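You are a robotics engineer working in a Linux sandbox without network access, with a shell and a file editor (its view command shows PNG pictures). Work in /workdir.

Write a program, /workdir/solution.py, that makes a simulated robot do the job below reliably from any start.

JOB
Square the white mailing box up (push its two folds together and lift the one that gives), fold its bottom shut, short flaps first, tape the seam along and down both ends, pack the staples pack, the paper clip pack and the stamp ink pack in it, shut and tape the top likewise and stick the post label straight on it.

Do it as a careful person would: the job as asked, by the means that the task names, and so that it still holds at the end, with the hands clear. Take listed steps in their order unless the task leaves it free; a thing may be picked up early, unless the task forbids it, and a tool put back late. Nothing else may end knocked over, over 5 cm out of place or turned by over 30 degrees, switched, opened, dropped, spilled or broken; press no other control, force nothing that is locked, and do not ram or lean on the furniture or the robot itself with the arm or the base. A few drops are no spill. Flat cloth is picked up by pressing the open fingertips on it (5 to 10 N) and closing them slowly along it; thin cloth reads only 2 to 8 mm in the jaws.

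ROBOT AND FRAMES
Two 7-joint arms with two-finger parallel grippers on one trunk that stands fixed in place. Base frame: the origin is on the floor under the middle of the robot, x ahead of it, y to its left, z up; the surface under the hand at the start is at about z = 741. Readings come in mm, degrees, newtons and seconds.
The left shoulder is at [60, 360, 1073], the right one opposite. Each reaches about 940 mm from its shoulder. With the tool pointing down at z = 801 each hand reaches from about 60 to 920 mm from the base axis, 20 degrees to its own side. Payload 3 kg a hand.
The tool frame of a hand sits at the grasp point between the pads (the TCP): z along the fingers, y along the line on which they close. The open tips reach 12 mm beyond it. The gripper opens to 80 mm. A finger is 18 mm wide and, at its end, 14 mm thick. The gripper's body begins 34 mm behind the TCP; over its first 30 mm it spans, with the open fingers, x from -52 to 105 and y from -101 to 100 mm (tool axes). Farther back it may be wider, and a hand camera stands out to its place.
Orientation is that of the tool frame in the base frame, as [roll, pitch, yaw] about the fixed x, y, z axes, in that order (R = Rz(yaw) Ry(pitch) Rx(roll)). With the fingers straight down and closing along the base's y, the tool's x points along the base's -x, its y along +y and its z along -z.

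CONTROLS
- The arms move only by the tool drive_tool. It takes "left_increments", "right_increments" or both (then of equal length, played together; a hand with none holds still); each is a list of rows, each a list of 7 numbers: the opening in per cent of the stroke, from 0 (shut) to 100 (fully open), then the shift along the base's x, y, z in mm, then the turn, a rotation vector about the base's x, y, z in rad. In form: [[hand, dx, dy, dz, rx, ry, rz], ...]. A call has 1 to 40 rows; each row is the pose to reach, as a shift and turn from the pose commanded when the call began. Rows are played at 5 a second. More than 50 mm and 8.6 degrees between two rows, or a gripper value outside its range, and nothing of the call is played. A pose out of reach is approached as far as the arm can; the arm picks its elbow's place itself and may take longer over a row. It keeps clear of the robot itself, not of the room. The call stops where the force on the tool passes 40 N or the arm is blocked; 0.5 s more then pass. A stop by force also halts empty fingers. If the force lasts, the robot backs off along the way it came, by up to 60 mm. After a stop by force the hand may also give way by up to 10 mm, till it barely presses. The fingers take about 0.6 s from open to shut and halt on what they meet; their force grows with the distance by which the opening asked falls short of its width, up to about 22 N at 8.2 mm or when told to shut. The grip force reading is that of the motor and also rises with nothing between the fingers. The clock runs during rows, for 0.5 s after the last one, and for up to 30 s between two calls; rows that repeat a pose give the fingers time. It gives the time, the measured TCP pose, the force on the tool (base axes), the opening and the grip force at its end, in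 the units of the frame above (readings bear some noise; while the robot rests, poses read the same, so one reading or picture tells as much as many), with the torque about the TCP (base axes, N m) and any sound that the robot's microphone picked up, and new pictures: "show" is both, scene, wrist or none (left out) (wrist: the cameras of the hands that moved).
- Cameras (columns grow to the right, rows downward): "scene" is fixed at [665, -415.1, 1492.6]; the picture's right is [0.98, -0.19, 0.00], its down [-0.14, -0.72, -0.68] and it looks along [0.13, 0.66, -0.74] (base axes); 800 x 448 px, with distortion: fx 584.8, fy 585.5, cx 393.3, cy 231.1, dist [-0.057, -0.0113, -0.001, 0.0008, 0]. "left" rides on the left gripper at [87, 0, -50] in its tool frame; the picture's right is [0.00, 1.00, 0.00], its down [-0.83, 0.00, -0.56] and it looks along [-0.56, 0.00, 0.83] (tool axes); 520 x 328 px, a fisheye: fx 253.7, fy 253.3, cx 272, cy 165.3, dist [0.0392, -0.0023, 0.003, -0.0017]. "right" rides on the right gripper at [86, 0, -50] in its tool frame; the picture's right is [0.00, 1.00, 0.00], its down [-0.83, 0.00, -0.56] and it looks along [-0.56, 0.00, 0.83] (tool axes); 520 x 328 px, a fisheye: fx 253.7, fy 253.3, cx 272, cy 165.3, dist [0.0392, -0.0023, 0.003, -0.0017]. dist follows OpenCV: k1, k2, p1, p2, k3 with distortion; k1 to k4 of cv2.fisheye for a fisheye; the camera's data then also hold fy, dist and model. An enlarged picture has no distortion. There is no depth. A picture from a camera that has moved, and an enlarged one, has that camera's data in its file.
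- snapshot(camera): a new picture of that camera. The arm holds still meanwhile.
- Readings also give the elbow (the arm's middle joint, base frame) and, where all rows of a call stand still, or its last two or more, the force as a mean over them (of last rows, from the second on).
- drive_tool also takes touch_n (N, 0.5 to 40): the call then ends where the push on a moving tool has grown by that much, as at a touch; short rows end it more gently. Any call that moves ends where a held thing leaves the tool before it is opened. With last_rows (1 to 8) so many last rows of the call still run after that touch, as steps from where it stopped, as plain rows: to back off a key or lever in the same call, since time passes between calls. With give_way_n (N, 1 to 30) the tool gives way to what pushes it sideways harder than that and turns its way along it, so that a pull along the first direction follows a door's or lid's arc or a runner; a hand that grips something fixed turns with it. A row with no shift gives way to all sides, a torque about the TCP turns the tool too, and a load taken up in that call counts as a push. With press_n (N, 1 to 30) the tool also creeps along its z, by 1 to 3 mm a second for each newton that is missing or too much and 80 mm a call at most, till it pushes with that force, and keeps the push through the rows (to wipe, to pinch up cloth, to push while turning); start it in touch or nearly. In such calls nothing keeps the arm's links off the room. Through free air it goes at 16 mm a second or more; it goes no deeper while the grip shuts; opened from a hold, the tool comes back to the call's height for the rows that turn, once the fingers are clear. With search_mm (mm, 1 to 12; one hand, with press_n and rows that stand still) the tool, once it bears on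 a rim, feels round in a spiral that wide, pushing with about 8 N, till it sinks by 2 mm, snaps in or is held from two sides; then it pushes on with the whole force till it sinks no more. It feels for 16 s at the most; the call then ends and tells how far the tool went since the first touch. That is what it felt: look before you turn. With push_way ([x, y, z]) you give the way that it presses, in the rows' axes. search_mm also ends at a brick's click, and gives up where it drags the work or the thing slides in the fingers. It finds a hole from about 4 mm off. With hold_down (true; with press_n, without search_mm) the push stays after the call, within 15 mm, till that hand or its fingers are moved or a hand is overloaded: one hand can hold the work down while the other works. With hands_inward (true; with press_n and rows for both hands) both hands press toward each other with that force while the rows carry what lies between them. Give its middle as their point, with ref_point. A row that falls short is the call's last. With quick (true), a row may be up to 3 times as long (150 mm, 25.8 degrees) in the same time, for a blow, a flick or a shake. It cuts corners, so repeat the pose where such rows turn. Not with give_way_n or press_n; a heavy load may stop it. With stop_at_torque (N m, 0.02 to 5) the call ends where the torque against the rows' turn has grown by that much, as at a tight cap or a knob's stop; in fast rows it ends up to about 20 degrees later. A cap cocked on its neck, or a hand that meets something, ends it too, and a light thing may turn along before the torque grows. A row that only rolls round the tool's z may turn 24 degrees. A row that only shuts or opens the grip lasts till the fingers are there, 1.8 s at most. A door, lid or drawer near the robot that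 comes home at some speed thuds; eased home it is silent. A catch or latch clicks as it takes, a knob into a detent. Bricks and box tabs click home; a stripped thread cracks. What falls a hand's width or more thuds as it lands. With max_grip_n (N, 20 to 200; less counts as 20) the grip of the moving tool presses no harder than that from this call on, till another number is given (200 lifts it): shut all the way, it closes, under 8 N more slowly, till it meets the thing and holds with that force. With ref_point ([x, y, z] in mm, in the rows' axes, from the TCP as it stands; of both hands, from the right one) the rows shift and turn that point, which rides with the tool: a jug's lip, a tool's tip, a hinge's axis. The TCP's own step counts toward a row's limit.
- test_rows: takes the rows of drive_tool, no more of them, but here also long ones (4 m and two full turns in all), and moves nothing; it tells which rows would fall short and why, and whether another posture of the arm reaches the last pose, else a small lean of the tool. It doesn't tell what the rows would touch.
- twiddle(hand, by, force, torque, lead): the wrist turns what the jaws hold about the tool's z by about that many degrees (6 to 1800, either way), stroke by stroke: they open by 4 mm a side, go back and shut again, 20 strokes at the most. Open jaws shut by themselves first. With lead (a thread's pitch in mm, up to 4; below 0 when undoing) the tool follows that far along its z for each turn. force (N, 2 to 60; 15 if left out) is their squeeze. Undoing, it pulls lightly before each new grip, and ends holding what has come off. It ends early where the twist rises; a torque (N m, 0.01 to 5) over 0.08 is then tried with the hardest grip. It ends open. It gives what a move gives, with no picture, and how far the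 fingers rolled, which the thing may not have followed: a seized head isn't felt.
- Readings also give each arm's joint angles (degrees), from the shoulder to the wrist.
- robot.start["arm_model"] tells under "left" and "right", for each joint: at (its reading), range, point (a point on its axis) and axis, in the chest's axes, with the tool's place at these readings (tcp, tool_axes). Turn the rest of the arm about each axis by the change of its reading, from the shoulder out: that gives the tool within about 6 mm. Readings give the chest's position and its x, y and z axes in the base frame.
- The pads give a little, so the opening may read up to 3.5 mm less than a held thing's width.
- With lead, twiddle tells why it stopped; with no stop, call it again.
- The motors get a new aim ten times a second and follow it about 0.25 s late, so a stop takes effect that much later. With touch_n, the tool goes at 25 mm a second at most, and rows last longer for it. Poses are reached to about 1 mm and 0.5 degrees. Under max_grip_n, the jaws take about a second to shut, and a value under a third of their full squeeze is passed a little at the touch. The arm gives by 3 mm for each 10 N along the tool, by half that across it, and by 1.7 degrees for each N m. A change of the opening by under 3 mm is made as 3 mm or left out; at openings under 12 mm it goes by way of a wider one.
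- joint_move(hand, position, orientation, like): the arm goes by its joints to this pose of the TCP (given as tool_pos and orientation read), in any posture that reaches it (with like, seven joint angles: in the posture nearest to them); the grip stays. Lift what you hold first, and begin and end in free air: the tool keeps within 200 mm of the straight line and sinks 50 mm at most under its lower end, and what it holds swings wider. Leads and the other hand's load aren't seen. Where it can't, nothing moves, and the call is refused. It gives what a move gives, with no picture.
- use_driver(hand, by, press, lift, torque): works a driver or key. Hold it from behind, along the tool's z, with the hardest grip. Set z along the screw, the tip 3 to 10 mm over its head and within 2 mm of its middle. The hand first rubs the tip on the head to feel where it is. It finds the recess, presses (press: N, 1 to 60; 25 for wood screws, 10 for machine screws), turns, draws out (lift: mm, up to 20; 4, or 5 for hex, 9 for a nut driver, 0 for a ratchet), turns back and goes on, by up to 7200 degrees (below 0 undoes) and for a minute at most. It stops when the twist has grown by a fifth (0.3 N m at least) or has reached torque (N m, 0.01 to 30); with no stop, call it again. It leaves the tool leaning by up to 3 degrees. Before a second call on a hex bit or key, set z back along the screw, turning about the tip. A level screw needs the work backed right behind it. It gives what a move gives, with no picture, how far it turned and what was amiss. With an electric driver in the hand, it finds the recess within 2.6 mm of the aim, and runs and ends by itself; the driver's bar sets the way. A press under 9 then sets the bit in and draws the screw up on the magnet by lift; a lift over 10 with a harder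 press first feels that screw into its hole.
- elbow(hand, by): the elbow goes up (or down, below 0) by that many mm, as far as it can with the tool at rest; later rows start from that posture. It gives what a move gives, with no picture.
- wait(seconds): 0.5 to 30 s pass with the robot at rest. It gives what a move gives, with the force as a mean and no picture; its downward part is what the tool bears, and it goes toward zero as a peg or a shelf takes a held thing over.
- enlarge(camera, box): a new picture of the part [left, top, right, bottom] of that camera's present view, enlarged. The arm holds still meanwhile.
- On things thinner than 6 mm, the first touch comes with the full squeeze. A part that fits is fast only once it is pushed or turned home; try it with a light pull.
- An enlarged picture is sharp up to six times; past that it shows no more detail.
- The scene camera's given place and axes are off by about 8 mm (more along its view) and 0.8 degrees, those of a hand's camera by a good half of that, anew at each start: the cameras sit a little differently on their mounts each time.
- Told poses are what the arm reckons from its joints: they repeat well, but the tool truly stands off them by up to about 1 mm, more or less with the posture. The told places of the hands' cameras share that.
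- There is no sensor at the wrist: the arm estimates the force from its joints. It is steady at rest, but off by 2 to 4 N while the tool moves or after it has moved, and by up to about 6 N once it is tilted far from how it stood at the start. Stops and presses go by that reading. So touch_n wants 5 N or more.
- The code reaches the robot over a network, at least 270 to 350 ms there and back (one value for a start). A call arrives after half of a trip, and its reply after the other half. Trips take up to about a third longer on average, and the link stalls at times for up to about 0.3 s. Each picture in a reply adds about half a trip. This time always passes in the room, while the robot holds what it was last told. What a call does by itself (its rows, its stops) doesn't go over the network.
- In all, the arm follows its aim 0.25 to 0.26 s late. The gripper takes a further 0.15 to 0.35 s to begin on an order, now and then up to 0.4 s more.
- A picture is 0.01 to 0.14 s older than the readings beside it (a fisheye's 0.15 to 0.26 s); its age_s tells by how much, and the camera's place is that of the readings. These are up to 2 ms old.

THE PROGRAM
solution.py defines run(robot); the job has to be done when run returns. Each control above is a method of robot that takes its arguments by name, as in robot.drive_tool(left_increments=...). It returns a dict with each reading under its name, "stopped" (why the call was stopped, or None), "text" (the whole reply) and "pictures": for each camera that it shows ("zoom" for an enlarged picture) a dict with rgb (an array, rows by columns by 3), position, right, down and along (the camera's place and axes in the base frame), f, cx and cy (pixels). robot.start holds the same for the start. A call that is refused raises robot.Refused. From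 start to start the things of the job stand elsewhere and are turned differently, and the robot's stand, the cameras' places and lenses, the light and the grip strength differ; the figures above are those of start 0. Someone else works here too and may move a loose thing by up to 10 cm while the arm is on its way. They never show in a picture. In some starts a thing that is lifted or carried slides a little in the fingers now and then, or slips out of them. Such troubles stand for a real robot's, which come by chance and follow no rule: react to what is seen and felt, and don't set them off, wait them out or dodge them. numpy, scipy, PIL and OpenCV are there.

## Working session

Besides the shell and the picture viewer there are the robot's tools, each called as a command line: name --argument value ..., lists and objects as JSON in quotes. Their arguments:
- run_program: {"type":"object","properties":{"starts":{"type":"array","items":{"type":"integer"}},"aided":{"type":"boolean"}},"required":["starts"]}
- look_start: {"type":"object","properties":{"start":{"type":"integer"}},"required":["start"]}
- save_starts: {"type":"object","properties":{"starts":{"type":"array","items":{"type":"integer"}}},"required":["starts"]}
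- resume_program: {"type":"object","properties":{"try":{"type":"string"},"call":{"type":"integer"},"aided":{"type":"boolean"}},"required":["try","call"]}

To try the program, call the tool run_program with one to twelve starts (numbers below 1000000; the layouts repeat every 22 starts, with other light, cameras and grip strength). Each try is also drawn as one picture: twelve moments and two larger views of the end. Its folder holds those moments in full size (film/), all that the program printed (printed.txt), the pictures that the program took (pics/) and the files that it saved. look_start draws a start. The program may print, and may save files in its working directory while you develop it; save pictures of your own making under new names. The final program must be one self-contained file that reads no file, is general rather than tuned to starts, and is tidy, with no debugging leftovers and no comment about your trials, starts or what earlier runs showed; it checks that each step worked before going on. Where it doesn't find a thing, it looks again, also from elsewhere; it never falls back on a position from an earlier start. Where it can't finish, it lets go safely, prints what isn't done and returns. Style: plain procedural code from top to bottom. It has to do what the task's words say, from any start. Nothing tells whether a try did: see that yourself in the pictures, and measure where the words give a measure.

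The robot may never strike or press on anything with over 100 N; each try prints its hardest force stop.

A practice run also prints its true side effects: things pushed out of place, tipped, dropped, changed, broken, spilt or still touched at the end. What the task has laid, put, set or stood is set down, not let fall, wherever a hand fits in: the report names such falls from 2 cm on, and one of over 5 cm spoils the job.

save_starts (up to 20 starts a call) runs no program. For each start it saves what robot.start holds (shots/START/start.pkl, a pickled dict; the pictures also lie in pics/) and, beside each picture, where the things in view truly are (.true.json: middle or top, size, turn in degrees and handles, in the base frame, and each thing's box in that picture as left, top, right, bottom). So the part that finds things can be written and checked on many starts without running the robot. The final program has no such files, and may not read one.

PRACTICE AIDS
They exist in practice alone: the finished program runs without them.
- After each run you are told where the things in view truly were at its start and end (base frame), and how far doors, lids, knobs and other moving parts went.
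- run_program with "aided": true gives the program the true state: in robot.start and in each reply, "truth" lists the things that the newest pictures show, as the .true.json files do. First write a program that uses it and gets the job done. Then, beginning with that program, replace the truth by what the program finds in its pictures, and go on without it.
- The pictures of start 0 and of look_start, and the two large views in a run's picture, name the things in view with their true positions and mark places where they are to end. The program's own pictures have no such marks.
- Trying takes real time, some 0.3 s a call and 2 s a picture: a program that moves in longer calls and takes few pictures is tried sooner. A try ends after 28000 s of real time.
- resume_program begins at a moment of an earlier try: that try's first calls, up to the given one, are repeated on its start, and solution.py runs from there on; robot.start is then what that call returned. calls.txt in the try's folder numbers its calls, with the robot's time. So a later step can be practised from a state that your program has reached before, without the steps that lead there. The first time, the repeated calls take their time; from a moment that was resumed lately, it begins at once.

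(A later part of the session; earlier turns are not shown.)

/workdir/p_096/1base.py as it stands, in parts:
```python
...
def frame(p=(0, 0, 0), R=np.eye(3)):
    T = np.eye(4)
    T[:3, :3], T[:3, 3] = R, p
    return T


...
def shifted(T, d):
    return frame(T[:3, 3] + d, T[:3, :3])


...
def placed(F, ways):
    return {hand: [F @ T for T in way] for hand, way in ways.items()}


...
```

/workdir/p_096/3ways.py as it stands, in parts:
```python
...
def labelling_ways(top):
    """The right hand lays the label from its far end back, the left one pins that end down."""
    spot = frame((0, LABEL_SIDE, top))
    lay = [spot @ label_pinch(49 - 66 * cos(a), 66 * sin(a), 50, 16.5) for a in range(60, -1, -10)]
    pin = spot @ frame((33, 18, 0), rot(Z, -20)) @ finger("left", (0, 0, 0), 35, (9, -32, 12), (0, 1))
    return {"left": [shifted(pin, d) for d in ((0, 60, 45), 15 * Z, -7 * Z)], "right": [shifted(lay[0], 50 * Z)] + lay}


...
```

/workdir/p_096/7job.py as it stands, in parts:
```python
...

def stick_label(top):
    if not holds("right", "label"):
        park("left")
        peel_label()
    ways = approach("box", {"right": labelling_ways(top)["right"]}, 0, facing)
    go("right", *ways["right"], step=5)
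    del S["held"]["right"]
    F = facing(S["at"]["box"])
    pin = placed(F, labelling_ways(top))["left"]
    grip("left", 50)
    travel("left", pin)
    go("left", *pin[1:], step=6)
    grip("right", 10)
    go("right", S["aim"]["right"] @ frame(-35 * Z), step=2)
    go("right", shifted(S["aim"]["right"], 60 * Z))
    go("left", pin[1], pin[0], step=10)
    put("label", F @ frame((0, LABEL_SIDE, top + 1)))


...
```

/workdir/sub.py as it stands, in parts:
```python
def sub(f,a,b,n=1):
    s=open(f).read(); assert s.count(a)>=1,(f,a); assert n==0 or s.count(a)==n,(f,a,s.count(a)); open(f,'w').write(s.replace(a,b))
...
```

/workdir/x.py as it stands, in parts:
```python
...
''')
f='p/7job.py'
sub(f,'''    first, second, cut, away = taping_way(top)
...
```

```bash
cd /workdir && cat p/dev.py && cat p/6find.py | sed -n 1,250p
```

```text
# ---- DEV ----
import pickle, base64, zlib, traceback, time
np.set_printoptions(precision=1, suppress=True, linewidth=200)
D = {"calls": 0, "T": {}, "n": 0, "t0": time.time()}
def log(*a, loud=False):
    if D.get("dry"): print(*a)
    with open("log.txt", "a") as f: print(D["calls"], "!!" * bool(loud), *a, file=f)
def force(hand):
    return np.array(S["last"][hand + "_wrist_force"], float)
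def extra(reply):
    return " | ".join(l for l in reply["text"].split("\n") if not l.startswith(("clock", "left_", "right_", "chest")) and "joints allow" not in l and "so far" not in l)
def st(tag="", hands=HANDS):
    r = S["last"]
    log(tag, " ".join("%s %s F%s w%.1f" % (h[0].upper(), np.array(r[h + "_tool_pos"]), force(h), width(h)) for h in hands), extra(r)[:200])
def gs(B):
    G = inv(B) @ measured("right") @ inv(S["held"]["right"][1]); C = inv(B) @ S["aim"]["right"] @ inv(S["held"]["right"][1])
    log(" gun cmd", C[:3, 3], "is", G[:3, 3], "F", force("right") @ B[:3, :3], "FL", force("left") @ B[:3, :3], "w", width("right"), "M %.2f" % (np.array(S["last"]["right_ft_torque"]) @ B[:3, 1]), "t %.2f" % np.degrees(rotvec(C[:3, :3].T @ G[:3, :3])[2]), extra(S["last"])[:50])
def truth():
    return D["T"]
def take_truth(r):
    for t in r.get("truth") or []:
        D["T"][t["name"].replace("white mailing ", "")] = dict(t, call=D["calls"])
        if t["name"] == "staples pack": D.setdefault("zt", t["foot_top_z"][0] - 8)
def fresh():
    return {k: t for k, t in D["T"].items() if t["call"] >= D.get("moved", 0)}
def angles():
    return " ".join("%s=%.0f" % ("".join(w[:2] if w in ("back", "bottom") else w[0] for w in k.split()[1:]), t["now"]) for k, t in sorted(fresh().items(), key=lambda k: k[0].split()[2:] + k[0].split()) if "now" in t and abs(t["now"]) > 2.5)
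class Logged:
    def __init__(s, robot): s.robot = robot
    def __getattr__(s, k):
        f = getattr(s.robot, k)
        if k in ("start", "Refused"): return f
        def call(**a):
            D["calls"] += 1
            if k not in ("snapshot", "enlarge"): D["moved"] = D["calls"]
            r = f(**a); take_truth(r)
            x = extra(r)
            if k in ("drive_tool", "joint_move") and (r["stopped"] and "touch_n" not in a or "heard" in x and x.replace("rip", "").replace("snap", "").replace("heard:", "").strip(" ,|")): log("  !", D["calls"], k, x[:160], loud=True)
            return r
        return call
_begin = begin
def begin(robot):
    _begin(Logged(robot)); take_truth(robot.start)
    if RESUME:
        s, d = pickle.loads(zlib.decompress(base64.b64decode(RESUME))); S.update(s); D.update(d, t0=time.time())
def dev_skip(i, words):
    if i < D.get("step", 0) or i > LAST: return True
    D["step"] = i
    log("==", i, words, "call", D["calls"], "clock %.0f real %.0f cpu %.0f" % (S["last"]["clock"], time.time() - D["t0"], time.process_time()))
    pickle.dump(({k: v for k, v in S.items() if k not in ("robot", "last")}, D), open("state%d.pkl" % i, "wb"))
def dev_fail():
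    log("".join(traceback.format_exc().splitlines(True)[1:])[-1200:]); st("at call %d" % D["calls"]); print("  call", D["calls"]); record("fail", None, pictures(["left", "right", "scene"])); log(angles())
def dev_end():
    print("end: step", D["step"], "calls", D["calls"], "clock %.0f real %.0f" % (S["last"]["clock"], time.time() - D["t0"]))
    if LAST < 99: D["step"] += 1; pickle.dump(({k: v for k, v in S.items() if k not in ("robot", "last")}, D), open("state%d.pkl" % D["step"], "wb"))
    return LAST < 99
def off(A, B):
    e = inv(A) @ B; return np.r_[e[:3, 3], (heading(e[:3, 0]) + 90) % 180 - 90]
def seen(name, pics, match, F, form, kind):
    G = true_pose(name) if "zt" in D else None
    fl = lambda f: np.r_[f["shear"], f["upper"]]
    e = off(G, F) if G is not None else None
    log(" ", kind, name, "rec", D["n"] + 1, "%.2f" % match, "moved", off(S["at"][name], F)[[0, 1, 3]] if name in S["at"] else None, "err", e,
        *((fl(form).round(), (fl(form) - fl(true_form())).round() if "zt" in D else "") if name == "box" else ()),
        loud=D["step"] > 0 and (match < .45 or kind != "check" and e is not None and np.abs(e[[0, 1, 3]]).max() > 4))
    record(kind, name, pics if D["step"] else [], fit=(match, F, form))
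def fallen(name, pics, match, F):
    t = fresh().get({"tape gun": "red tape gun"}.get(name, name), {})
    if F is not None: log("  fallen", name, "rec", D["n"] + 1, "%.2f" % match, "at", at(F, (-141.5, 50.5, 0) if name == "tape gun" else (0, 0, S["size"][name][2] / 2)), "true", t.get("centre"), "up", F[2, :3] * 10, "yaw %.0f" % heading(F[:3, 0]), loud=True); record("fallen", name, pics, fit=(match, F))
def held(hand, pics, x, match):
    log("  held", S["held"][hand][0], "rec", D["n"] + 1, "%.2f" % match, x); record("held", None, pics, x=x)
def surveyed(pics):
    log("surveyed z err", S["at"]["table"][2, 3] - D.get("zt", np.nan)); record("calib", "box", pics, all=dict(D["T"]))
def true_pose(name):
    T = fresh(); zt = D["zt"]
    if name == "box":
        if "box" not in T and S["form"]["stance"] == "lying" and "box back wall" in T:
            b = T["box back wall"]; ax = -np.array(b["axis"]); F = frame([*b["centre"][:2], zt], rot(Z, heading(ax)))
            return F @ frame(150 * cos(180 - b["now"]) * Y)
        if "box" not in T: return None
        b = T["box"]; c = np.array(b["centre"]); stance = S["form"]["stance"]
        if stance == "lying": return frame([*c[:2], zt], rot(Z, b["yaw"] + 90))
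        n = rot(Z, b["yaw"]) @ Y if stance != "on end" else S["at"]["box"][:3, 1]
        if stance == "on end":
            ax = [np.array(t["axis"]) for k, t in T.items() if k.endswith("wall") and "axis" in t]
            if ax: n = np.cross(Z, ax[0])
        ref = np.array(T["box back wall"]["centre"]) if "box back wall" in T else S["at"]["box"][:3, 3]
        n = unit(n) * np.sign(n @ (ref - c))
        m = (c + T["box back wall"]["centre"]) / 2 if "box back wall" in T else c + 77 * n
        F = frame([*m[:2], zt], rot(Z, heading(n) + 90))
        return F @ frame(R=rot(Z, 180 * (F[:3, 0] @ S["at"]["box"][:3, 0] < 0)))
    key = {"tape gun": "red tape gun", "label feeder": "post label", "label": "post label", "board": "order board"}.get(name, name)
    if key not in T: return None
    t = T[key]; c = t["centre"]
    if name == "tape gun": return frame([*c[:2], zt + 29], rot(Z, t["yaw"])) @ frame((141.5, -50.5, 0))
    if name == "label": return frame(c, rot(Z, t["yaw"] + 90))
    if name == "label feeder": return frame([*c[:2], zt + 75], rot(Z, t["yaw"] + 90)) @ frame((-50, 0, 0))
    if name == "board": return frame([*c[:2], zt], rot(Z, t["yaw"] + 90))
    return frame([*c[:2], t["foot_top_z"][0] + 0.3], rot(Z, t["yaw"] + 90 * (name == "paper clip pack")))
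def true_form():
    T = fresh(); form = dict(S["form"], upper=list(S["form"]["upper"]))
    if form["stance"] == "lying":
        for k, s in (("box left wall", 1), ("box right wall", 1), ("box back wall", -1)):
            if k in T: form["shear"] = 90 + s * (T[k]["now"] - 90)
    elif form["stance"] != "on end":
        F = true_pose("box")
        for k, t in T.items():
            if k.endswith("bottom flap" if form["stance"] == "standing" else "top flap") and F is not None:
                form["upper"][int(round(heading(at(inv(F), t["pivot"])) / 90) + 1) % 4] = t["now"]
    return form
def record(kind, name, pics, **more):
    D["n"] += 1
    if D.get("dry"): return
    P = [dict(p, rgb=cv2.imencode(".png", p["rgb"])[1]) for p in pics]
    P = [{k: v for k, v in p.items() if not (isinstance(v, np.ndarray) and v.size > 1e4 and k != "rgb") and k != "maps"} for p in P]
    pickle.dump(dict(kind=kind, name=name, pics=P, S={k: v for k, v in S.items() if k not in ("robot", "last")}, last={k: v for k, v in S["last"].items() if k not in ("pictures", "truth")},
                     T=fresh(), pose=true_pose(name) if name and "zt" in D else None, form=true_form() if "form" in S and "zt" in D else None, step=D.get("step"), call=D["calls"], zt=D.get("zt"), **more), open("rec%03d.pkl" % D["n"], "wb"))
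def sync():
    S["aim"] = {h: measured(h) for h in HANDS}; S["grip"] = {h: width(h) for h in HANDS}


def drum(x, y, radius, low, high, colour, count=6):
    side = radius * np.tan(np.pi / 2 / count)
    return [(block(frame((x, y, 0), rot(Z, 180 * i / count)), (-radius, -side, low), (radius, side, high)), colour) for i in range(count)]


def looks(name, form=None):
    """A thing's parts and their colours, in its own frame."""
    if name == "tape gun":
        handle = block(np.eye(4), (-291, 23, -13.5), (-163, 43, 13.5))
        ribbon = block(frame((-10.7, -5.4, 0), rot(Z, 117)), (0, -0.4, -24), (96, 0.4, 24))
        plate = [(block(frame((x, y, -29), rot(Z, turn)), 0 * Z, (length, breadth, 2.5)), "")
                 for x, y, turn, length, breadth in ((-180, 17, 0, 106, 57), (-180, 17, -4.6, 138, 36), (-11, 17, 138, 85, 28))]
        return ([(handle, "red"), (ribbon, "tape")] + plate + drum(-103.6, 59.6, 53.2, -23, 23, "tape")
                + drum(-103.6, 59.6, 36.6, -24, 24, "red") + drum(0, 0, 12, -25, 25, "tape", 4))
    colours = {"box": ["card"] * 12 + ["tape"], "label feeder": ["dark", "paper"], "label": ["paper"], "leaflet": ["card"],
               "board": ["board"], "staples pack": ["blue"], "paper clip pack": ["yellow"], "stamp ink pack": ["red"]}
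    return list(zip(shape(name, form), colours[name]))


def moved(F, x):
    return level(F) @ frame((x[0], x[1], 0), rot(Z, x[2])) @ inv(level(F)) @ F


def around(F, xs, ys, turns):
    places = np.array([moved(F, (0, 0, turn)) for turn in turns])[:, None].repeat(len(xs) * len(ys), 1)
    places[:, :, :3, 3] = at(level(F), [(x, y, 0) for x in xs for y in ys])
    return places.reshape(-1, 4, 4)


def all_over(name):
    """Places for a thing all over the table; for a pack, none at the gun, whose handle is much like one."""
    height, step, turns = {"tape gun": (29, 20, range(-138, -40, 8)), "label feeder": (75, 20, range(-48, 49, 8)),
                           "box": (0, 25, range(-48, 49, 8) if S["form"]["stance"] == "lying" else range(-90, 90, 10)),
                           "leaflet": (0, 20, range(-18, 19, 6)), "board": (0, 20, range(-18, 19, 6))}.get(name, (8, 15, range(0, 180, 20)))
    if name == "tape gun" and name in S["at"]:
        step, turns = 25, range(0, 360, 12)
    places = around(shifted(S["at"]["table"], height * Z), range(0, 520, step), range(-1200, 0, step), turns)
    return places[distance(places[:, :3, 3], S["solids"].get("tape gun", [])) > 60] if name in PACKS else places


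def flaps_free(form):
    return form["stance"] in ("standing", "upright") and not form["taped"]


def hiding(name):
    """The blocks that may hide a thing."""
    return solids("table", "room", "board", "label", name, *["wings"] * (name == "box")) + carried()


def settle(name, F, pics, form):
    """Fit a thing that stands about there; gives how well it fits, its place and the box's form."""
    own = [b for b, colour in looks(name)]
    start, spread = [0, 0, 0], [12, 12, 6]
    if name == "box":
        start += [form["shear"]] + form["upper"]
        spread += [0.01 if form["shear"] < 5 else 5 if form["stance"] == "lying" else 3] + [8 if flaps_free(form) else 0.01] * 4
    if name in PACKS and F[2, 3] < S["at"]["table"][2, 3] + 14:
        F = shifted(F, (S["at"]["table"][2, 3] - F[2, 3]) * Z)
        F = shifted(F, 8 * Z * (distance(F[:3, 3], S["solids"].get("board", [])) < 2))

    def form_of(x):
        return dict(form, shear=x[3], upper=list(x[4:])) if name == "box" else form

    def model(x):
        return [(moved(F, x) @ T, half) for T, half in (shape(name, form_of(x)) if name == "box" else own)], S["mount"]

    fits = [fit(model, start, spread, pics, hiding(name), spacing=6 if name in ("box", "leaflet") else 3.5)]
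    if name in PACKS:
        fits.append(fit(model, start, spread, pics, hiding(name), (7, 5, 4, 2.5, 2), 3.5))
    x, match = max(fits, key=lambda found: found[1])
    return match, moved(F, x), form_of(x)


def flap_angles(F, form, pics):
    """Try each upper flap at all its angles and keep the one that the pictures show."""
    upper = list(form["upper"])
    for side in (0, 2, 1, 3):
        angles, worth = np.r_[upper[side], np.arange(-100, 111, 7)], []
        for angle in angles:
            blocks = [(F @ T, half) for T, half in shape("box", dict(form, upper=upper[:side] + [angle] + upper[side + 1:]))]
            flap = [blocks.pop(3 * side + 1)]
            worth.append(np.sum(matches(outline(flap, 8), flap, pics, blocks, 2.5) - 0.45) + 5 * (not worth))
        upper[side] = angles[np.argmax(worth)]
    return upper


def search(name, pics, places=None):
    """The best fit of a thing in the pictures, near its last place or at one of the places given."""
    fits, form, nearby = [], S["form"], places is None
    if nearby:
        steps, turns = range(-120, 121, 15), range(-88, 89, 16) if name in PACKS else range(-40, 41, 8)
        fits, places = [settle(name, S["at"][name], pics, form)], around(S["at"][name], steps, steps, turns)
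    fits += [settle(name, F, pics, form) for F in likely_places(looks(name), places, pics, 4)]
    if name in PACKS and not nearby:
        for pic in pics:
            shown = places[in_view(pic, places[:, :3, 3] + 20 * Z, hiding(name))]
            if len(shown):
                fits += [settle(name, F, pics, form) for F in likely_places(looks(name), shown, [pic], 4)]
        fits = [(match * min(1, max(true_colours(looks(name), F, [pic]) for pic in pics) / 0.7), F, form) for match, F, form in fits]
    if name == "box" and form["stance"] == "lying" and "box" in S["homes"] and max(found[0] for found in fits) < ENOUGH:
        for other in [dict(form, shear=shear) for shear in (2, 14, 26, 45, 65, 90)]:
            fits += [settle(name, F, pics, other) for F in likely_places(looks(name, other), places, pics, 2)]
    match, F, form = max(fits, key=lambda found: found[0] + 0.05 * (nearby and found is fits[0]))
    if name == "box" and flaps_free(form):
        upper = flap_angles(F, form, pics)
        if upper != form["upper"]:
            return settle(name, F, pics, dict(form, upper=upper))
    return match, F, form


def search_fallen(name, pics):
    """The best fit of a thing that has fallen: on any of its sides, on the table or on something else, and maybe askew."""
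    def pose(x):
        return spot @ frame((x[0], x[1], x[3]), Rotation.from_rotvec((x[4], x[5], x[2]), degrees=True).as_matrix()) @ rest

    def model(x):
        return [(pose(x) @ T, half) for T, half in own], S["mount"]

    own, fits = [b for b, colour in looks(name)], []
    rim = marked(outline(own, 8), own)[0]
    if name in PACKS:
        sides, steps, turns = product((Z, Y, X), (4, 40)), range(-210, 211, 14), range(0, 180, 20)
    else:
        sides = product((Z, -Z, (.35, -.94, 0), (.11, .99, 0), (-.77, -.64, 0)), (0, 30))
        steps, turns = range(-280, 281, 20), range(0, 360, 12)
    for up, height in sides:
        rest = inv(tool(rim.mean(0), up, X + 0.01 * Y))
        ground = frame((*middle_of(name)[:2], S["at"]["table"][2, 3] + height - at(rest, rim)[:, 2].min()))
        parts = [((rest @ T, half), colour) for (T, half), colour in looks(name)]
        for spot in likely_places(parts, around(ground, steps, steps, turns), pics, 2):
            x, match = fit(model, np.zeros(6), (12, 12, 8, 10, 7, 7), pics, hiding(name), (24, 24, 12, 12, 5, 4, 2.5, 2), 3.5)
            share = true_colours(looks(name), pose(x), pics)
            fits.append((match * min(1, share / 0.65), pose(x)))
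            D.setdefault("fits", []).append("%.0f/%.0f" % (100 * match, 100 * share))  # DEV
    log("  fits", *D.pop("fits"))  # DEV
    return max(fits, key=lambda found: found[0])


def locate(name, pics, places=None, enough=ENOUGH):
    """Take note of where the pictures show a thing, if they do."""
    match, F, form = search(name, pics, places)
    seen(name, pics, match, F, form, "locate" if places is None else "all")  # DEV
    if match > enough:
        S["form"] = form
        put(name, F)
    return match > enough


def still_there(name, hands):
    """Whether a thing is where it was; the place of a small one is made more exact."""
    pics = pictures([*hands] + ["scene"] * (name == "box"))
    match, F, form = search(name, pics)
    seen(name, pics, match, F, form, "check")  # DEV
    there = match > 0.8 * ENOUGH and close(F, S["at"][name], *((8, 4) if name == "box" else (12, 8)))
    if there and name != "box":
        put(name, F)
    return there


def seen_hold(hand, camera):
    """The hand's hold on its load as a camera shows it: the load may have slid and turned between the pads."""
    name, hold = S["held"][hand]

    def slid(x):
        return hold @ frame((x[0], 0, x[1]), rot(Y, x[2]))

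    def model(x):
        return [(measured(hand) @ inv(slid(x)) @ T, half) for (T, half), colour in looks(name)], S["mount"]

    pics = pictures([camera])
    x, match = fit(model, [0, 0, 0], [4, 3, 5], pics, [], spacing=2.5)
    for guess in product((-6, 6), (-18, -6, 6), (-8, 0, 8)) if name == "tape gun" and match < 0.62 else ():
        other, other_match = fit(model, guess, [4, 3, 5], pics, [], spacing=2.5)
        if other_match > match + 0.03:
            x, match = other, other_match
    held(hand, pics, x, match)  # DEV
    return slid(x) if match > 0.8 * ENOUGH else hold


def guess_white(pic):
    """The tones of white card in a camera, judged from the table's wood."""
    tones = pic["tones"][::2, ::2].reshape(-1, 3)
    tones = tones[tones[:, 0] > np.percentile(tones[:, 0], 98) - 0.7]
    wood = tones[tones[:, 2] > np.percentile(tones[:, 2], 85)]
    return np.median(wood, 0) - (-0.3, 0.055, 0.185)


def find_table(pics, height):
    """The table's front left corner, where the wood ends at the floor and at the wall. The robot may stand askew to it."""
    def rim(off, z):
        return [(off, y, z) for y in range(-1160, -20, 60)] + [(x, y, 0) for x in range(20, 380, 45) for y in (-off, off - 1200)]

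    def best_near(F, steps, turns, off):
        places = around(F, steps, steps, turns)
        worth = np.zeros(len(places))
        for pic, maps in zip(pics, wood):
            on, beside = (sample(maps, project(pic, at_each(places, P))) for P in (rim(off, 0), rim(-off, -27)))
            worth += np.sum((on - beside)[..., 0] * (on * beside)[..., 1], 1)
        return worth.max(), places[np.argmax(worth)]

    wood = [cv2.blur(cv2.merge([colour_map(pic, "wood"), open_view(pic)]), (7, 7)) for pic in pics]
    rough = [best_near(frame(R=rot(Z, askew)) @ frame((525, 570, height)), range(-250, 251, 20), range(-27, 28, 2), 25) for askew in (-45, 0, 45)]
    worth, F = best_near(max(rough, key=lambda found: found[0])[1], range(-32, 33, 4), np.arange(-3, 3.1, 0.3), 6)
    log("table", F[:3, 3], heading(F[:, 0]), worth, [round(r[0]) for r in rough])  # DEV
    if worth > 10:
        put("table", F)
        put("room", F)
    return worth > 10


def calibrate(pics, doubt):
    """Fit the cameras' mounts, and their white, to the flat box, whose height is in doubt by that much."""
    F, blocks = S["at"]["box"], shape("box")
    near, far = ([pic for pic in pics if pic["name"] in cameras] for cameras in (HANDS, ["scene"]))

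    def place(x):
        return F @ frame(x[:3], rot(Z, x[3]))

    def hands_model(x):
        return [(place(x) @ T, half) for T, half in blocks], dict(S["mount"], left=x[4:10], right=x[10:])

    def scene_model(x):
        return S["solids"]["box"], dict(S["mount"], scene=np.roll(x, 3))

    spread = [30, 30, doubt, 10] + ([4.5] * 3 + [0.3] * 3) * 2
    x, match = fit(hands_model, np.zeros(16), spread, near, [], (10, 10, 10, 8, 5, 3, 2, 2))
    put("box", place(x))
    each = [matches(outline(blocks, 6), S["solids"]["box"], [pic], []) for pic in near]
    log("calibrate", x[:4], "%.2f" % match, [(len(m), float(round(m.mean(), 2))) for m in each if len(m)], x[4:])  # DEV
    if min([match] + [found.mean() for found in each if len(found) > 100]) < ENOUGH:
        return False
    x, match = fit(scene_model, np.zeros(6), (0.8, 0.8, 0.8, 8, 8, 15), far, [], (36, 24, 12, 8, 5, 3, 2))
    S["mount"]["scene"] *= match > ENOUGH
    log("scene", x, "%.2f" % match, loud=match < .5)  # DEV
    P = at(S["at"]["box"], [(a, b, 10) for a in range(-100, 101, 20) for b in range(-240, 100, 20)])
    for camera in S["mount"]:
        tones = np.vstack([sample(pic["tones"], project(pic, P)[None])[0][in_view(pic, P, [])] for pic in pics if pic["name"] == camera])
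        if len(tones) > 20:
            S["white"][camera] = np.median(tones, 0)
    for pic in pics:
        pic["maps"].clear()
    return True
```

```bash
cd /workdir && python3 - <<'E'
from sub import *
f='p/7job.py'
sub(f,'''def stick_label(top):
    if not holds''','''def stick_label(top):
    if "label" in S["at"]:
        return
    if not holds''')
sub(f,'''    pin = placed(F, labelling_ways(top))["left"]
''','''    S["at"]["label"] = F @ frame((0, LABEL_SIDE, top + 1))
    pin = placed(F, labelling_ways(top))["left"]
''')
sub(f,'''    go("right", shifted(S["aim"]["right"], 60 * Z))
    go("left", pin[1], pin[0], step=10)
    put("label", F @ frame((0, LABEL_SIDE, top + 1)))
''','''    go("right", shifted(S["aim"]["right"], F[:3, :3] @ (-15, -20, 55)))
    go("left", pin[1], pin[0], step=10)
''')
E
for f in $(grep -l "tape gun has slipped" runs/0[7-9]*/printed.txt); do d=$(dirname $f); echo "== $d"; [ -f $d/log.txt ] && grep -A40 "gun has slipped" $d/log.txt | grep -E "at call|fallen tape" | cut -c1-190 | awk 'NR==1||NR==3'; done; python3 b.py see last=8
```

```text
== runs/073_start22
222  at call 222 L [ 475.3  310.7 1138.1] F[ 0.   0.2 -0.6] w79.9 R [ 730.6 -159.3  825.7] F[-1.   0.8  0.2] w0.0 stopped in row 5 (right hand): the held thing left the tool; the commanded p
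242 !!   fallen tape gun rec 32 0.74 at [ 754.1 -187.   776.1] true [754.0, -188.0, 779.0] up [ 0.1  0.  10. ] yaw -77
== runs/074_start26
218  at call 218 L [ 576.6  164.3 1132.5] F[ 0.  -0.9  0.8] w80.0 R [ 646.2 -400.4  826.2] F[-0.7 -2.  -1.9] w0.0 stopped in row 6 (right hand): the held thing left the tool; the commanded p
238 !!   fallen tape gun rec 32 0.75 at [ 660.9 -426.2  771.8] true [661.0, -427.0, 772.0] up [ 0.1 -0.  10. ] yaw -91
== runs/074_start43
224  at call 224 L [ 565.6  165.  1121.1] F[-0.5 -0.3 -0.8] w79.9 R [ 658.6 -400.1  852.2] F[2.1 0.5 1.2] w0.0 stopped in row 10 (right hand): the held thing left the tool; the commanded pos
244 !!   fallen tape gun rec 32 0.71 at [ 641.  -406.2  759.2] true [641.0, -408.0, 761.0] up [ 0.1  0.  10. ] yaw -82
== runs/075_start45
638  at call 638 L [669.4  24.  906.9] F[-2.4  0.1 -1.1] w80.0 R [ 497.5 -494.7  846.6] F[-1.1  0.   1.8] w0.0 stopped in row 20 (right hand): the held thing left the tool; the commanded pos
660 !!   fallen tape gun rec 72 0.70 at [ 488.6 -489.3  765. ] true [487.0, -489.0, 767.0] up [ 0.1  0.1 10. ] yaw -99
== runs/075_start50
222  at call 222 L [ 562.1  137.7 1120.7] F[-2.   1.5  1.1] w80.1 R [ 610.5 -374.4 1038.5] F[-0.5  0.1 -0.1] w0.0 heard: thud | stopped (right hand): the held thing left the tool; the comman
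244 !!   fallen tape gun rec 32 0.73 at [ 740.2 -298.1  754.2] true [740.0, -299.0, 760.0] up [  0.5   0.5 -10. ] yaw -100
== runs/080_start63
256  at call 256 L [576.5 -29.7 929.7] F[0.9 1.5 8.2] w60.0 R [ 783.7  -36.2 1049.7] F[ 0.8 -1.3  0.7] w0.0 heard: thud | stopped in row 11 (right hand): the held thing left the tool; the co
285 !!   fallen tape gun rec 35 0.69 at [978.4  52.8 765.6] true [977.0, 52.0, 767.0] up [-0.1 -1.6  9.9] yaw -172
== runs/083_start131
282  at call 282 L [637.5 180.9 971.8] F[ 0.2 -1.6 -2.3] w79.9 R [ 634.  -335.2 1008.6] F[-1.   3.6 -1.5] w0.0 stopped (right hand): the held thing left the tool; the commanded pose is now t
304 !!   fallen tape gun rec 35 0.16 at [ 728.1 -165.8  823.8] true [718.0, -258.0, 779.0] up [ 1.3  8.5 -5.1] yaw -100
== runs/084_start140
== runs/096_start158
== runs/096_start160
== runs/096_start163
```

run_program --starts '[163,63]' --aided true

```text
start 163: the program ran to its end; ended at 637 s after 288 calls; force stops 0; side effects: none; picture: runs/099_start163/film.png
truly, at the start (base frame, mm): white mailing box middle [712.0, 3.0, 736.0], turned -101.0 degrees; staples pack middle [779.0, 320.0, 759.0], turned -85.0 degrees; white mailing box inside top [669.0, 11.0, 812.0], turned -101.0 degrees; paper clip pack middle [869.0, 321.0, 757.0], turned -95.0 degrees; stamp ink pack middle [826.0, 226.0, 760.0], turned -1.0 degrees; post label middle [850.0, -333.0, 809.0], turned -92.0 degrees; white mailing box back bottom flap middle [597.0, -127.0, 745.0], turned to 0.0 degrees (shut 90.0, open 0.0); white mailing box back wall middle [684.0, -144.0, 745.0], turned to 178.0 degrees (shut 90.0, open 0.0); white mailing box back top flap middle [771.0, -161.0, 745.0], turned to 0.0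 degrees (shut 90.0, open 0.0); white mailing box front bottom flap middle [625.0, 20.0, 736.0], turned to 0.0 degrees (shut 90.0, open 0.0); order board middle [825.0, 281.0, 738.0], turned -89.0 degrees; white mailing box left bottom flap middle [636.0, 54.0, 742.0], turned to 0.0 degrees (shut 90.0, open 0.0); red tape gun middle [636.0, -424.0, 763.0], turned -84.0 degrees; white mailing box left wall middle [719.0, 37.0, 742.0], turned to 2.0 degrees (shut 90.0, open 0.0); white mailing box front top flap middle [800.0, -14.0, 736.0], turned to 0.0 degrees (shut 90.0, open 0.0); white mailing box left top flap middle [803.0, 21.0, 742.0], turned to 0.0 degrees (shut 90.0, open 0.0)
truly, at the end (base frame, mm): white mailing box middle [629.0, -14.0, 860.0], turned 6.0 degrees; staples pack middle [779.0, 320.0, 759.0], turned -85.0 degrees; white mailing box inside top [622.0, 62.0, 905.0], turned 6.0 degrees; paper clip pack middle [869.0, 321.0, 757.0], turned -95.0 degrees; stamp ink pack middle [826.0, 226.0, 760.0], turned -1.0 degrees; post label middle [850.0, -333.0, 809.0], turned -92.0 degrees; white mailing box right bottom flap middle [699.0, 71.0, 905.0], turned to 92.5 degrees (shut 90.0, open 0.0); white mailing box left bottom flap middle [552.0, 54.0, 905.0], turned to 92.4 degrees (shut 90.0, open 0.0); white mailing box back bottom flap middle [625.0, 101.0, 911.0], turned to 90.3 degrees (shut 90.0, open 0.0); white mailing box right wall middle [737.0, 73.0, 860.0], turned to 87.5 degrees (shut 90.0, open 0.0); white mailing box left wall middle [514.0, 52.0, 860.0], turned to 87.5 degrees (shut 90.0, open 0.0); white mailing box back wall middle [621.0, 139.0, 860.0], turned to 92.5 degrees (shut 90.0, open 0.0); white mailing box front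 bottom flap middle [626.0, 24.0, 911.0], turned to 90.3 degrees (shut 90.0, open 0.0); white mailing box right top flap middle [737.0, 73.0, 775.0], turned to -0.0 degrees (shut 90.0, open 0.0); white mailing box left top flap middle [514.0, 52.0, 775.0], turned to 0.0 degrees (shut 90.0, open 0.0); white mailing box back top flap middle [621.0, 139.0, 771.0], turned to 0.9 degrees (shut 90.0, open 0.0)
truly, parts that move: white mailing box back bottom flap turns from 90 (shut) to 0 (open) degrees: 0 at the start, 0 to 90.4 on the way, 90.3 at the end; white mailing box back wall turns from 90 (shut) to 0 (open) degrees: 178 at the start, 45 to 178 on the way, 92.5 at the end; white mailing box back top flap turns from 90 (shut) to 0 (open) degrees: 0 at the start, -0.9 to 1.3 on the way, 0.9 at the end; white mailing box front bottom flap turns from 90 (shut) to 0 (open) degrees: 0 at the start, 0 to 90.4 on the way, 90.3 at the end; white mailing box left bottom flap turns from 90 (shut) to 0 (open) degrees: 0 at the start, 0 to 152.4 on the way, 92.4 at the end; white mailing box left wall turns from 90 (shut) to 0 (open) degrees: 2 at the start, 2 to 135 on the way, 87.5 at the end; white mailing box front top flap turns from 90 (shut) to 0 (open) degrees: 0 at the start, 0 to 1 on the way, 1 at the end; white mailing box left top flap turns from 90 (shut) to 0 (open) degrees: 0 at the start, 0 to 0 on the way, 0 at the end
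end: step 8 calls 288 clock 636 real 534

start 63: the program ran to its end; ended at 819 s after 372 calls; force stops 0; side effects: none; picture: runs/099_start63/film.png
truly, at the start (base frame, mm): white mailing box middle [717.0, -62.0, 736.0], turned -83.0 degrees; staples pack middle [779.0, 219.0, 760.0], turned -90.0 degrees; white mailing box inside top [672.0, -67.0, 813.0], turned -83.0 degrees; paper clip pack middle [869.0, 212.0, 757.0], turned -100.0 degrees; stamp ink pack middle [817.0, 121.0, 760.0], turned -6.0 degrees; post label middle [795.0, -413.0, 810.0], turned -121.0 degrees; white mailing box back bottom flap middle [647.0, -222.0, 745.0], turned to 0.0 degrees (shut 90.0, open 0.0); white mailing box right bottom flap middle [656.0, -256.0, 739.0], turned to -0.0 degrees (shut 90.0, open 0.0); white mailing box back wall middle [736.0, -211.0, 745.0], turned to 178.0 degrees (shut 90.0, open 0.0); white mailing box right wall middle [740.0, -246.0, 739.0], turned to 2.0 degrees (shut 90.0, open 0.0); red tape gun middle [602.0, -484.0, 763.0], turned -97.0 degrees; white mailing box front bottom flap middle [629.0, -73.0, 736.0], turned to 0.0 degrees (shut 90.0, open 0.0); white mailing box left bottom flap middle [628.0, -38.0, 743.0], turned to 0.0 degrees (shut 90.0, open 0.0); white mailing box back top flap middle [824.0, -199.0, 745.0], turned to 0.0 degrees (shut 90.0, open 0.0); label feeder middle [823.0, -430.0, 772.0], turned -121.0 degrees; white mailing box left wall middle [712.0, -27.0, 743.0], turned to 2.0 degrees (shut 90.0, open 0.0)
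truly, at the end (base frame, mm): white mailing box middle [635.0, 49.0, 861.0], turned 178.0 degrees; staples pack middle [779.0, 219.0, 760.0], turned -90.0 degrees; white mailing box inside top [632.0, -28.0, 906.0], turned 178.0 degrees; paper clip pack middle [869.0, 212.0, 757.0], turned -100.0 degrees; stamp ink pack middle [817.0, 121.0, 760.0], turned -6.0 degrees; post label middle [795.0, -413.0, 810.0], turned -121.0 degrees; white mailing box left bottom flap middle [703.0, -29.0, 906.0], turned to 92.3 degrees (shut 90.0, open 0.0); white mailing box right bottom flap middle [555.0, -26.0, 906.0], turned to 93.2 degrees (shut 90.0, open 0.0); white mailing box back bottom flap middle [625.0, -66.0, 911.0], turned to 90.4 degrees (shut 90.0, open 0.0); white mailing box right wall middle [517.0, -24.0, 861.0], turned to 87.9 degrees (shut 90.0, open 0.0); white mailing box left wall middle [741.0, -32.0, 861.0], turned to 87.9 degrees (shut 90.0, open 0.0); white mailing box back wall middle [624.0, -104.0, 861.0], turned to 92.1 degrees (shut 90.0, open 0.0); white mailing box front bottom flap middle [633.0, 11.0, 911.0], turned to 90.4 degrees (shut 90.0, open 0.0); white mailing box right top flap middle [517.0, -23.0, 776.0], turned to -0.0 degrees (shut 90.0, open 0.0); white mailing box left top flap middle [741.0, -32.0, 776.0], turned to 0.0 degrees (shut 90.0, open 0.0); white mailing box back top flap middle [624.0, -104.0, 772.0], turned to 0.9 degrees (shut 90.0, open 0.0)
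truly, parts that move: white mailing box back bottom flap turns from 90 (shut) to 0 (open) degrees: 0 at the start, 0 to 90.4 on the way, 90.4 at the end; white mailing box right bottom flap turns from 90 (shut) to 0 (open) degrees: -0 at the start, -0.2 to 153.6 on the way, 93.2 at the end; white mailing box back wall turns from 90 (shut) to 0 (open) degrees: 178 at the start, 45 to 178 on the way, 92.1 at the end; white mailing box right wall turns from 90 (shut) to 0 (open) degrees: 2 at the start, 2 to 135 on the way, 87.9 at the end; white mailing box front bottom flap turns from 90 (shut) to 0 (open) degrees: 0 at the start, 0 to 90.4 on the way, 90.4 at the end; white mailing box left bottom flap turns from 90 (shut) to 0 (open) degrees: 0 at the start, 0 to 152.3 on the way, 92.3 at the end; white mailing box back top flap turns from 90 (shut) to 0 (open) degrees: 0 at the start, 0 to 0.9 on the way, 0.9 at the end; white mailing box left wall turns from 90 (shut) to 0 (open) degrees: 2 at the start, 2 to 135 on the way, 87.9 at the end
Could not put the tape gun back: the tape gun has slipped out of the jaws.
  call 290
Could not put the tape gun back: the tape gun has slipped out of the jaws.
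  call 322
end: step 8 calls 372 clock 818 real 696
```

```bash
cd /workdir; cat o2.py fg.py mksq.sh; cat exp/g4.py; sed -n 1,40p p/5look.py; grep -n "at call 256" -A12 runs/080_start63/log.txt | cut -c1-200; grep "at call" -A8 runs/099_start63/log.txt | grep -E "at call|fallen" | cut -c1-200
```

```text
import os; os.environ['OMP_NUM_THREADS']='1'; os.environ['OPENBLAS_NUM_THREADS']='1'
import json,glob,pickle,sys,time
for f in sorted(glob.glob("/workdir/p/[0-9]*.py")): exec(compile(open(f).read().split("STEPS = [")[0],f,"exec"))
np.set_printoptions(precision=1, suppress=True, linewidth=200)
_o=open('/workdir/off.py').read(); exec(_o[_o.index('def load'):_o.index("exec(open('/workdir/src/kin")])
_dv=open('/workdir/src/dev.py').read(); exec(_dv[_dv.index('ROOMS='):_dv.index('def solid')])
_d=start(9); S.update(model=_d['arm_model'],chest=_d['chest position'],solids={},held={},grip={'left':60,'right':60},last=dict(_d))
def devroom(i):
    Rm=S["room"]=np.array(ROOMS[i])
    S["solids"]={"table":[block(Rm,[530,-640,-40],[1300,555,0])],"wall":[block(Rm,[-900,540,-800],[1500,900,1500])]}
    return Rm
def rec(r,n=None):
    f=r if n is None else sorted(glob.glob('/workdir/runs/%03d_start%s/rec*.pkl'%tuple(map(int,r.split('_')))))[n-1 if n>0 else n]
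    d=pickle.load(open(f,'rb')); S.update(d['S']); S['last']=d['last']
    if 'held' not in d['S']:
        S['held']={}
        if 'form' in S: S['form']['taped']=S['form']['upper'][0]>85
        for k in ('at','solids'):
            if 'label' in S[k]: S[k]['label feeder']=S[k].pop('label')
        if d['name']=='label': d['name']='label feeder'
    for p in d['pics']: p['rgb']=cv2.imdecode(p['rgb'],1)
    return d
def sheet(ims,cols=3,W=520,H=328,name='a'):
    o=[]
    for m in ims:
        if m.ndim==2: m=np.dstack([m]*3)
        s=min(W/m.shape[1],H/m.shape[0]); m=cv2.resize(m.astype(np.uint8),None,fx=s,fy=s,interpolation=cv2.INTER_AREA if s<1 else cv2.INTER_CUBIC); c=np.zeros((H,W,3),np.uint8); c[:m.shape[0],:m.shape[1]]=m[:H,:W]; o.append(c)
    while len(o)%cols: o.append(o[0]*0)
    show(np.vstack([np.hstack(o[i:i+cols]) for i in range(0,len(o),cols)]),name)
def upr(p,m=None):
    m=p['rgb'] if m is None else m
    return m[::-1,::-1] if p['down'][2]>0.1 else m
def dev(d):
    S.setdefault('mount',{c:np.zeros(6) for c in ('left','right','scene')}); out=[]
    for p in d['pics']:
        for k in ('position','right','down','along'): p[k]=np.array(p[k],float)
        p.setdefault('model','plain'); q=develop(p,p['name'])
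        if d['kind']=='calib' and p['name']!='scene' and 'arms' not in p:
            M=inv(frame((87,0,-50),np.column_stack([Y,(-.83,0,-.56),(-.56,0,.83)]))); b=hand_balls(80)[-4:]; q['arms']=np.c_[at(q['told']@M,b[:,:3]),b[:,3]+3]
        if 'arms' in p: q['arms']=p['arms']
        out.append(q)
    return out
def overlay(p,blocks,others=[],s=2,sp=4,crop=True,hidden=False):
    m=cv2.resize(p['rgb'],None,fx=s,fy=s,interpolation=cv2.INTER_CUBIC); P,Dn=marked(outline(blocks,sp),blocks); v=in_view(p,P,blocks+others)
    if v.any():
        uv,ac,ch=edge_profiles(p,P[v],Dn[v],3); off,cl=peaks(ch); g=(cl*np.exp(-(off/1.5)**2)).max(1); uv=((uv+.5)*s-.5).round().astype(int)
        for (x,y),k in zip(uv,g): m[y:y+1+(s>1),x:x+1+(s>1)]=(0,255,0) if k>.4 else (255,0,255)
        if crop: lo=np.maximum(uv.min(0)-25,0); hi=uv.max(0)+25; m=m[lo[1]:hi[1],lo[0]:hi[0]]
    return upr(p,m).copy()
_dv=open('/workdir/p/dev.py').read(); exec(_dv[_dv.index('def true_pose'):_dv.index('def record')]); D={}
def fresh(): return D['T']
def tp(d,name=None):
    D.update(T=d.get('all') or d['T'],zt=d['zt']); return true_pose(name or d['name'])
def recs(runs,sel=lambda d:True):
    M=pickle.load(open('/workdir/mounts.pkl','rb'))
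    for r in runs:
        for f in sorted(glob.glob('/workdir/runs/%03d_start%s/rec*.pkl'%(int(r.split('_')[0]),(r.split('_')+['*'])[1]))):
            d=pickle.load(open(f,'rb'))
            if not sel(d): continue
            d=rec(f); k=f.split('start')[1].split('/')[0]; d['id']="%d_%s %s"%(int(f.split('/')[-2][:3]),k,int(f[-7:-4]))
            if 'mount' not in d['S']: S['mount'],S['white']=M[k]
            yield d,dev(d)

def seen(*a,**k): pass
def held(*a,**k): D['held']=a
def log(*a,**k): print(*a)
exec(open('/workdir/o2.py').read())
exec(open('/workdir/exp/truegun.py').read().split('_sf =')[0])
def log(*a,**k): D['l']=a
def one(f):
    d=rec(f); S.setdefault('size',dict(PACKS)); pics=dev(d); t=time.time()
    m,F=search_fallen('tape gun',pics); G=true_gun(d['T']['red tape gun'],pics)
    return f[-22:],len(pics),round(m,2),np.round(gap(F,G)),G[2,:3]*10,'%.0fs'%(time.time()-t), sorted(D['l'][1:],key=lambda s:-int(s.split('/')[0]))[:4]
from multiprocessing import Pool
fs=['/workdir/runs/071_start14/rec%03d.pkl'%n for n in (29,30,31,32,33)]+['/workdir/runs/069_start14/rec%03d.pkl'%n for n in (31,32,35,38,52,53,56,61,62)]
for r in Pool(4).map(one,fs): print(*r)
(cat final_084.py exp/sq.py; echo "OPT={}"; echo "$1") > solution.py

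for _n in ("tip_over", "swing_gun_home"):
    def _w(*a, f=globals()[_n], n=_n): print(n, D["calls"], end=" "); return f(*a)
    globals()[_n] = _w
def drops():
    S["size"] = dict(PACKS); S["homes"]["box"] = S["at"]["box"]
    find_gun(); H = S["at"]["tape gun"]
    for dx, dy, yaw in ((70, 20, 0), (90, 60, -25)):
        S["homes"]["tape gun"] = shifted(H, S["at"]["table"][:3, :3] @ (dx, dy, 0)) @ frame(R=rot(Z, yaw) @ rot(X, 180))
        swing_gun_home()
        S["homes"]["tape gun"] = H
        carry_out("back", put_gun_back)
        find_gun(); print("now", gap(H, S["at"]["tape gun"]))
STEPS[8] = ("drops", drops)


def project(pic, P, mount=None):
    """Pixels of points in the base frame; the mount is the camera's shift (mm) and turn (degrees) from its told place."""
    mount = S["mount"][pic["name"]] if mount is None else mount
    q = at(inv(pic["told"] @ frame(mount[:3], Rotation.from_rotvec(mount[3:], degrees=True).as_matrix())), P)
    k = pic["dist"]
    if pic["model"] == "fisheye":
        r = np.sqrt(q[..., 0]**2 + q[..., 1]**2) + 1e-9
        t = np.arctan2(r, q[..., 2])
        s = np.where(t < 1.4, t * np.polyval([*k[::-1], 1], t * t), 9) / r
        u, v = q[..., 0] * s, q[..., 1] * s
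    else:
        u, v = (q[..., i] / np.maximum(q[..., 2], 1) for i in (0, 1))
        r2 = np.minimum(u * u + v * v, 1.5)
        s = np.polyval([k[4], k[1], k[0], 1], r2)
        u, v = u * s + 2 * k[2] * u * v + k[3] * (r2 + 2 * u * u), v * s + k[2] * (r2 + 2 * v * v) + 2 * k[3] * u * v
    return np.stack([pic["cx"] + pic["f"] * u, pic["cy"] + pic["fy"] * v], -1)


def develop(pic, camera):
    """Add to a picture what the search in it needs: its tones (brightness and two hues) and the arms that hide things."""
    r, g, b = cv2.split(np.log(cv2.GaussianBlur(np.asarray(pic["rgb"], np.float32), (0, 0), 0.7) + 12))
    tones = cv2.merge([(r + g + b) / 3, r - g, g - b])
    told = frame(pic["position"], np.column_stack([pic["right"], pic["down"], pic["along"]]))
    arms = np.vstack([np.c_[middles[0], radii + 3][:30] for middles, radii in (balls(hand, joints(hand)) for hand in HANDS)])
    arms = arms[np.linalg.norm(arms[:, :3] - told[:3, 3], axis=1) > arms[:, 3] + 35]
    return dict(pic, name=camera, told=told, tones=tones, arms=arms, maps={})


def pictures(cameras):
    return [develop(note(S["robot"].snapshot(camera=camera))["pictures"][camera], camera) for camera in cameras]


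def in_view(pic, P, blocks):
    """Which points the picture shows, unhidden by the blocks and the arms."""
    eye = pic["told"][:3, 3]
    uv, far = project(pic, P), np.linalg.norm(P - eye, axis=1)
    rays = (P - eye) / far[:, None]
    shown = np.all((uv > 4) & (uv < np.array(pic["tones"].shape[1::-1]) - 5), 1) & (rays @ pic["told"][:3, 2] > cos(58))
130:256  at call 256 L [576.5 -29.7 929.7] F[0.9 1.5 8.2] w60.0 R [ 783.7  -36.2 1049.7] F[ 0.8 -1.3  0.7] w0.0 heard: thud | stopped in row 11 (right hand): the held thing left the tool; the commande
131-259  babof=85 fbof=86 lbof=92 rbof=93 baw=92 lw=88 rw=88
132-262  travel left [-48.4  -6.6  71.7 113.8   9.8  65.5 -45.2] room 36
133-267  travel right [-71.9  38.9 108.  118.3 -36.8  74.6 -10.1] room 56
134-272    locate box rec 33 0.65 moved [ 0.2 -1.4  0.1] err [-0.5 -0.4  0.   0.3] [92. 55. 92. 55. 92.] [ 0.  1. -0.  2. -1.]
135-272  travel right [  5.5  64.2  66.7  40.3 -56.7  99.8  -6.6] room 13
136-276  travel left [-21.5 -21.7  26.  141.9  11.   58.3  -2.9] room 32
137-278  travel right [  1.2  51.9  59.5  67.4 -44.7  81.2  51.1] room 40
138-281    fits 77/79 60/61 44/67 44/67 29/16 42/43 33/28 33/22 26/35 25/40 35/14 36/17 32/14 30/22 30/29 27/29 29/32 30/21 30/31 40/31
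139-281 !!   fallen tape gun rec 34 0.77 at [978.4  51.5 764.4] true [977.0, 52.0, 767.0] up [-0.  -1.5  9.9] yaw -172
140-281  travel right [ -6.2  72.6  51.3  51.8 -12.9  46.7  47.5] room 25
141-281  route right free 33 ends 33
142-285    fits 69/77 69/77 37/61 32/57 38/41 33/42 29/29 29/29 32/38 29/50 32/13 24/9 25/46 25/26 28/40 27/40 28/38 26/24 28/26 36/12
290  at call 290 L [631.5 123.  977. ] F[ 1.4 -1.   0.7] w80.0 R [ 589.1 -445.   848.7] F[-0.4  0.2 -1.8] w0.0 stopped in row 20 (right hand): the held thing left the tool; the commanded pose is now t
309 !!   fallen tape gun rec 34 0.75 at [ 584.7 -434.7  762. ] true [585.0, -436.0, 763.0] up [ 0.   0.1 10. ] yaw -110
322  at call 322 L [ 557.8  112.9 1118.6] F[2.9 0.2 0.1] w80.0 R [ 581.  -396.9  851.8] F[-1.2 -0.3  0.2] w0.0 stopped in row 10 (right hand): the held thing left the tool; the commanded pose is now t
340 !!   fallen tape gun rec 40 0.73 at [ 560.2 -401.1  761.8] true [561.0, -402.0, 763.0] up [ 0.1  0.1 10. ] yaw -110
```

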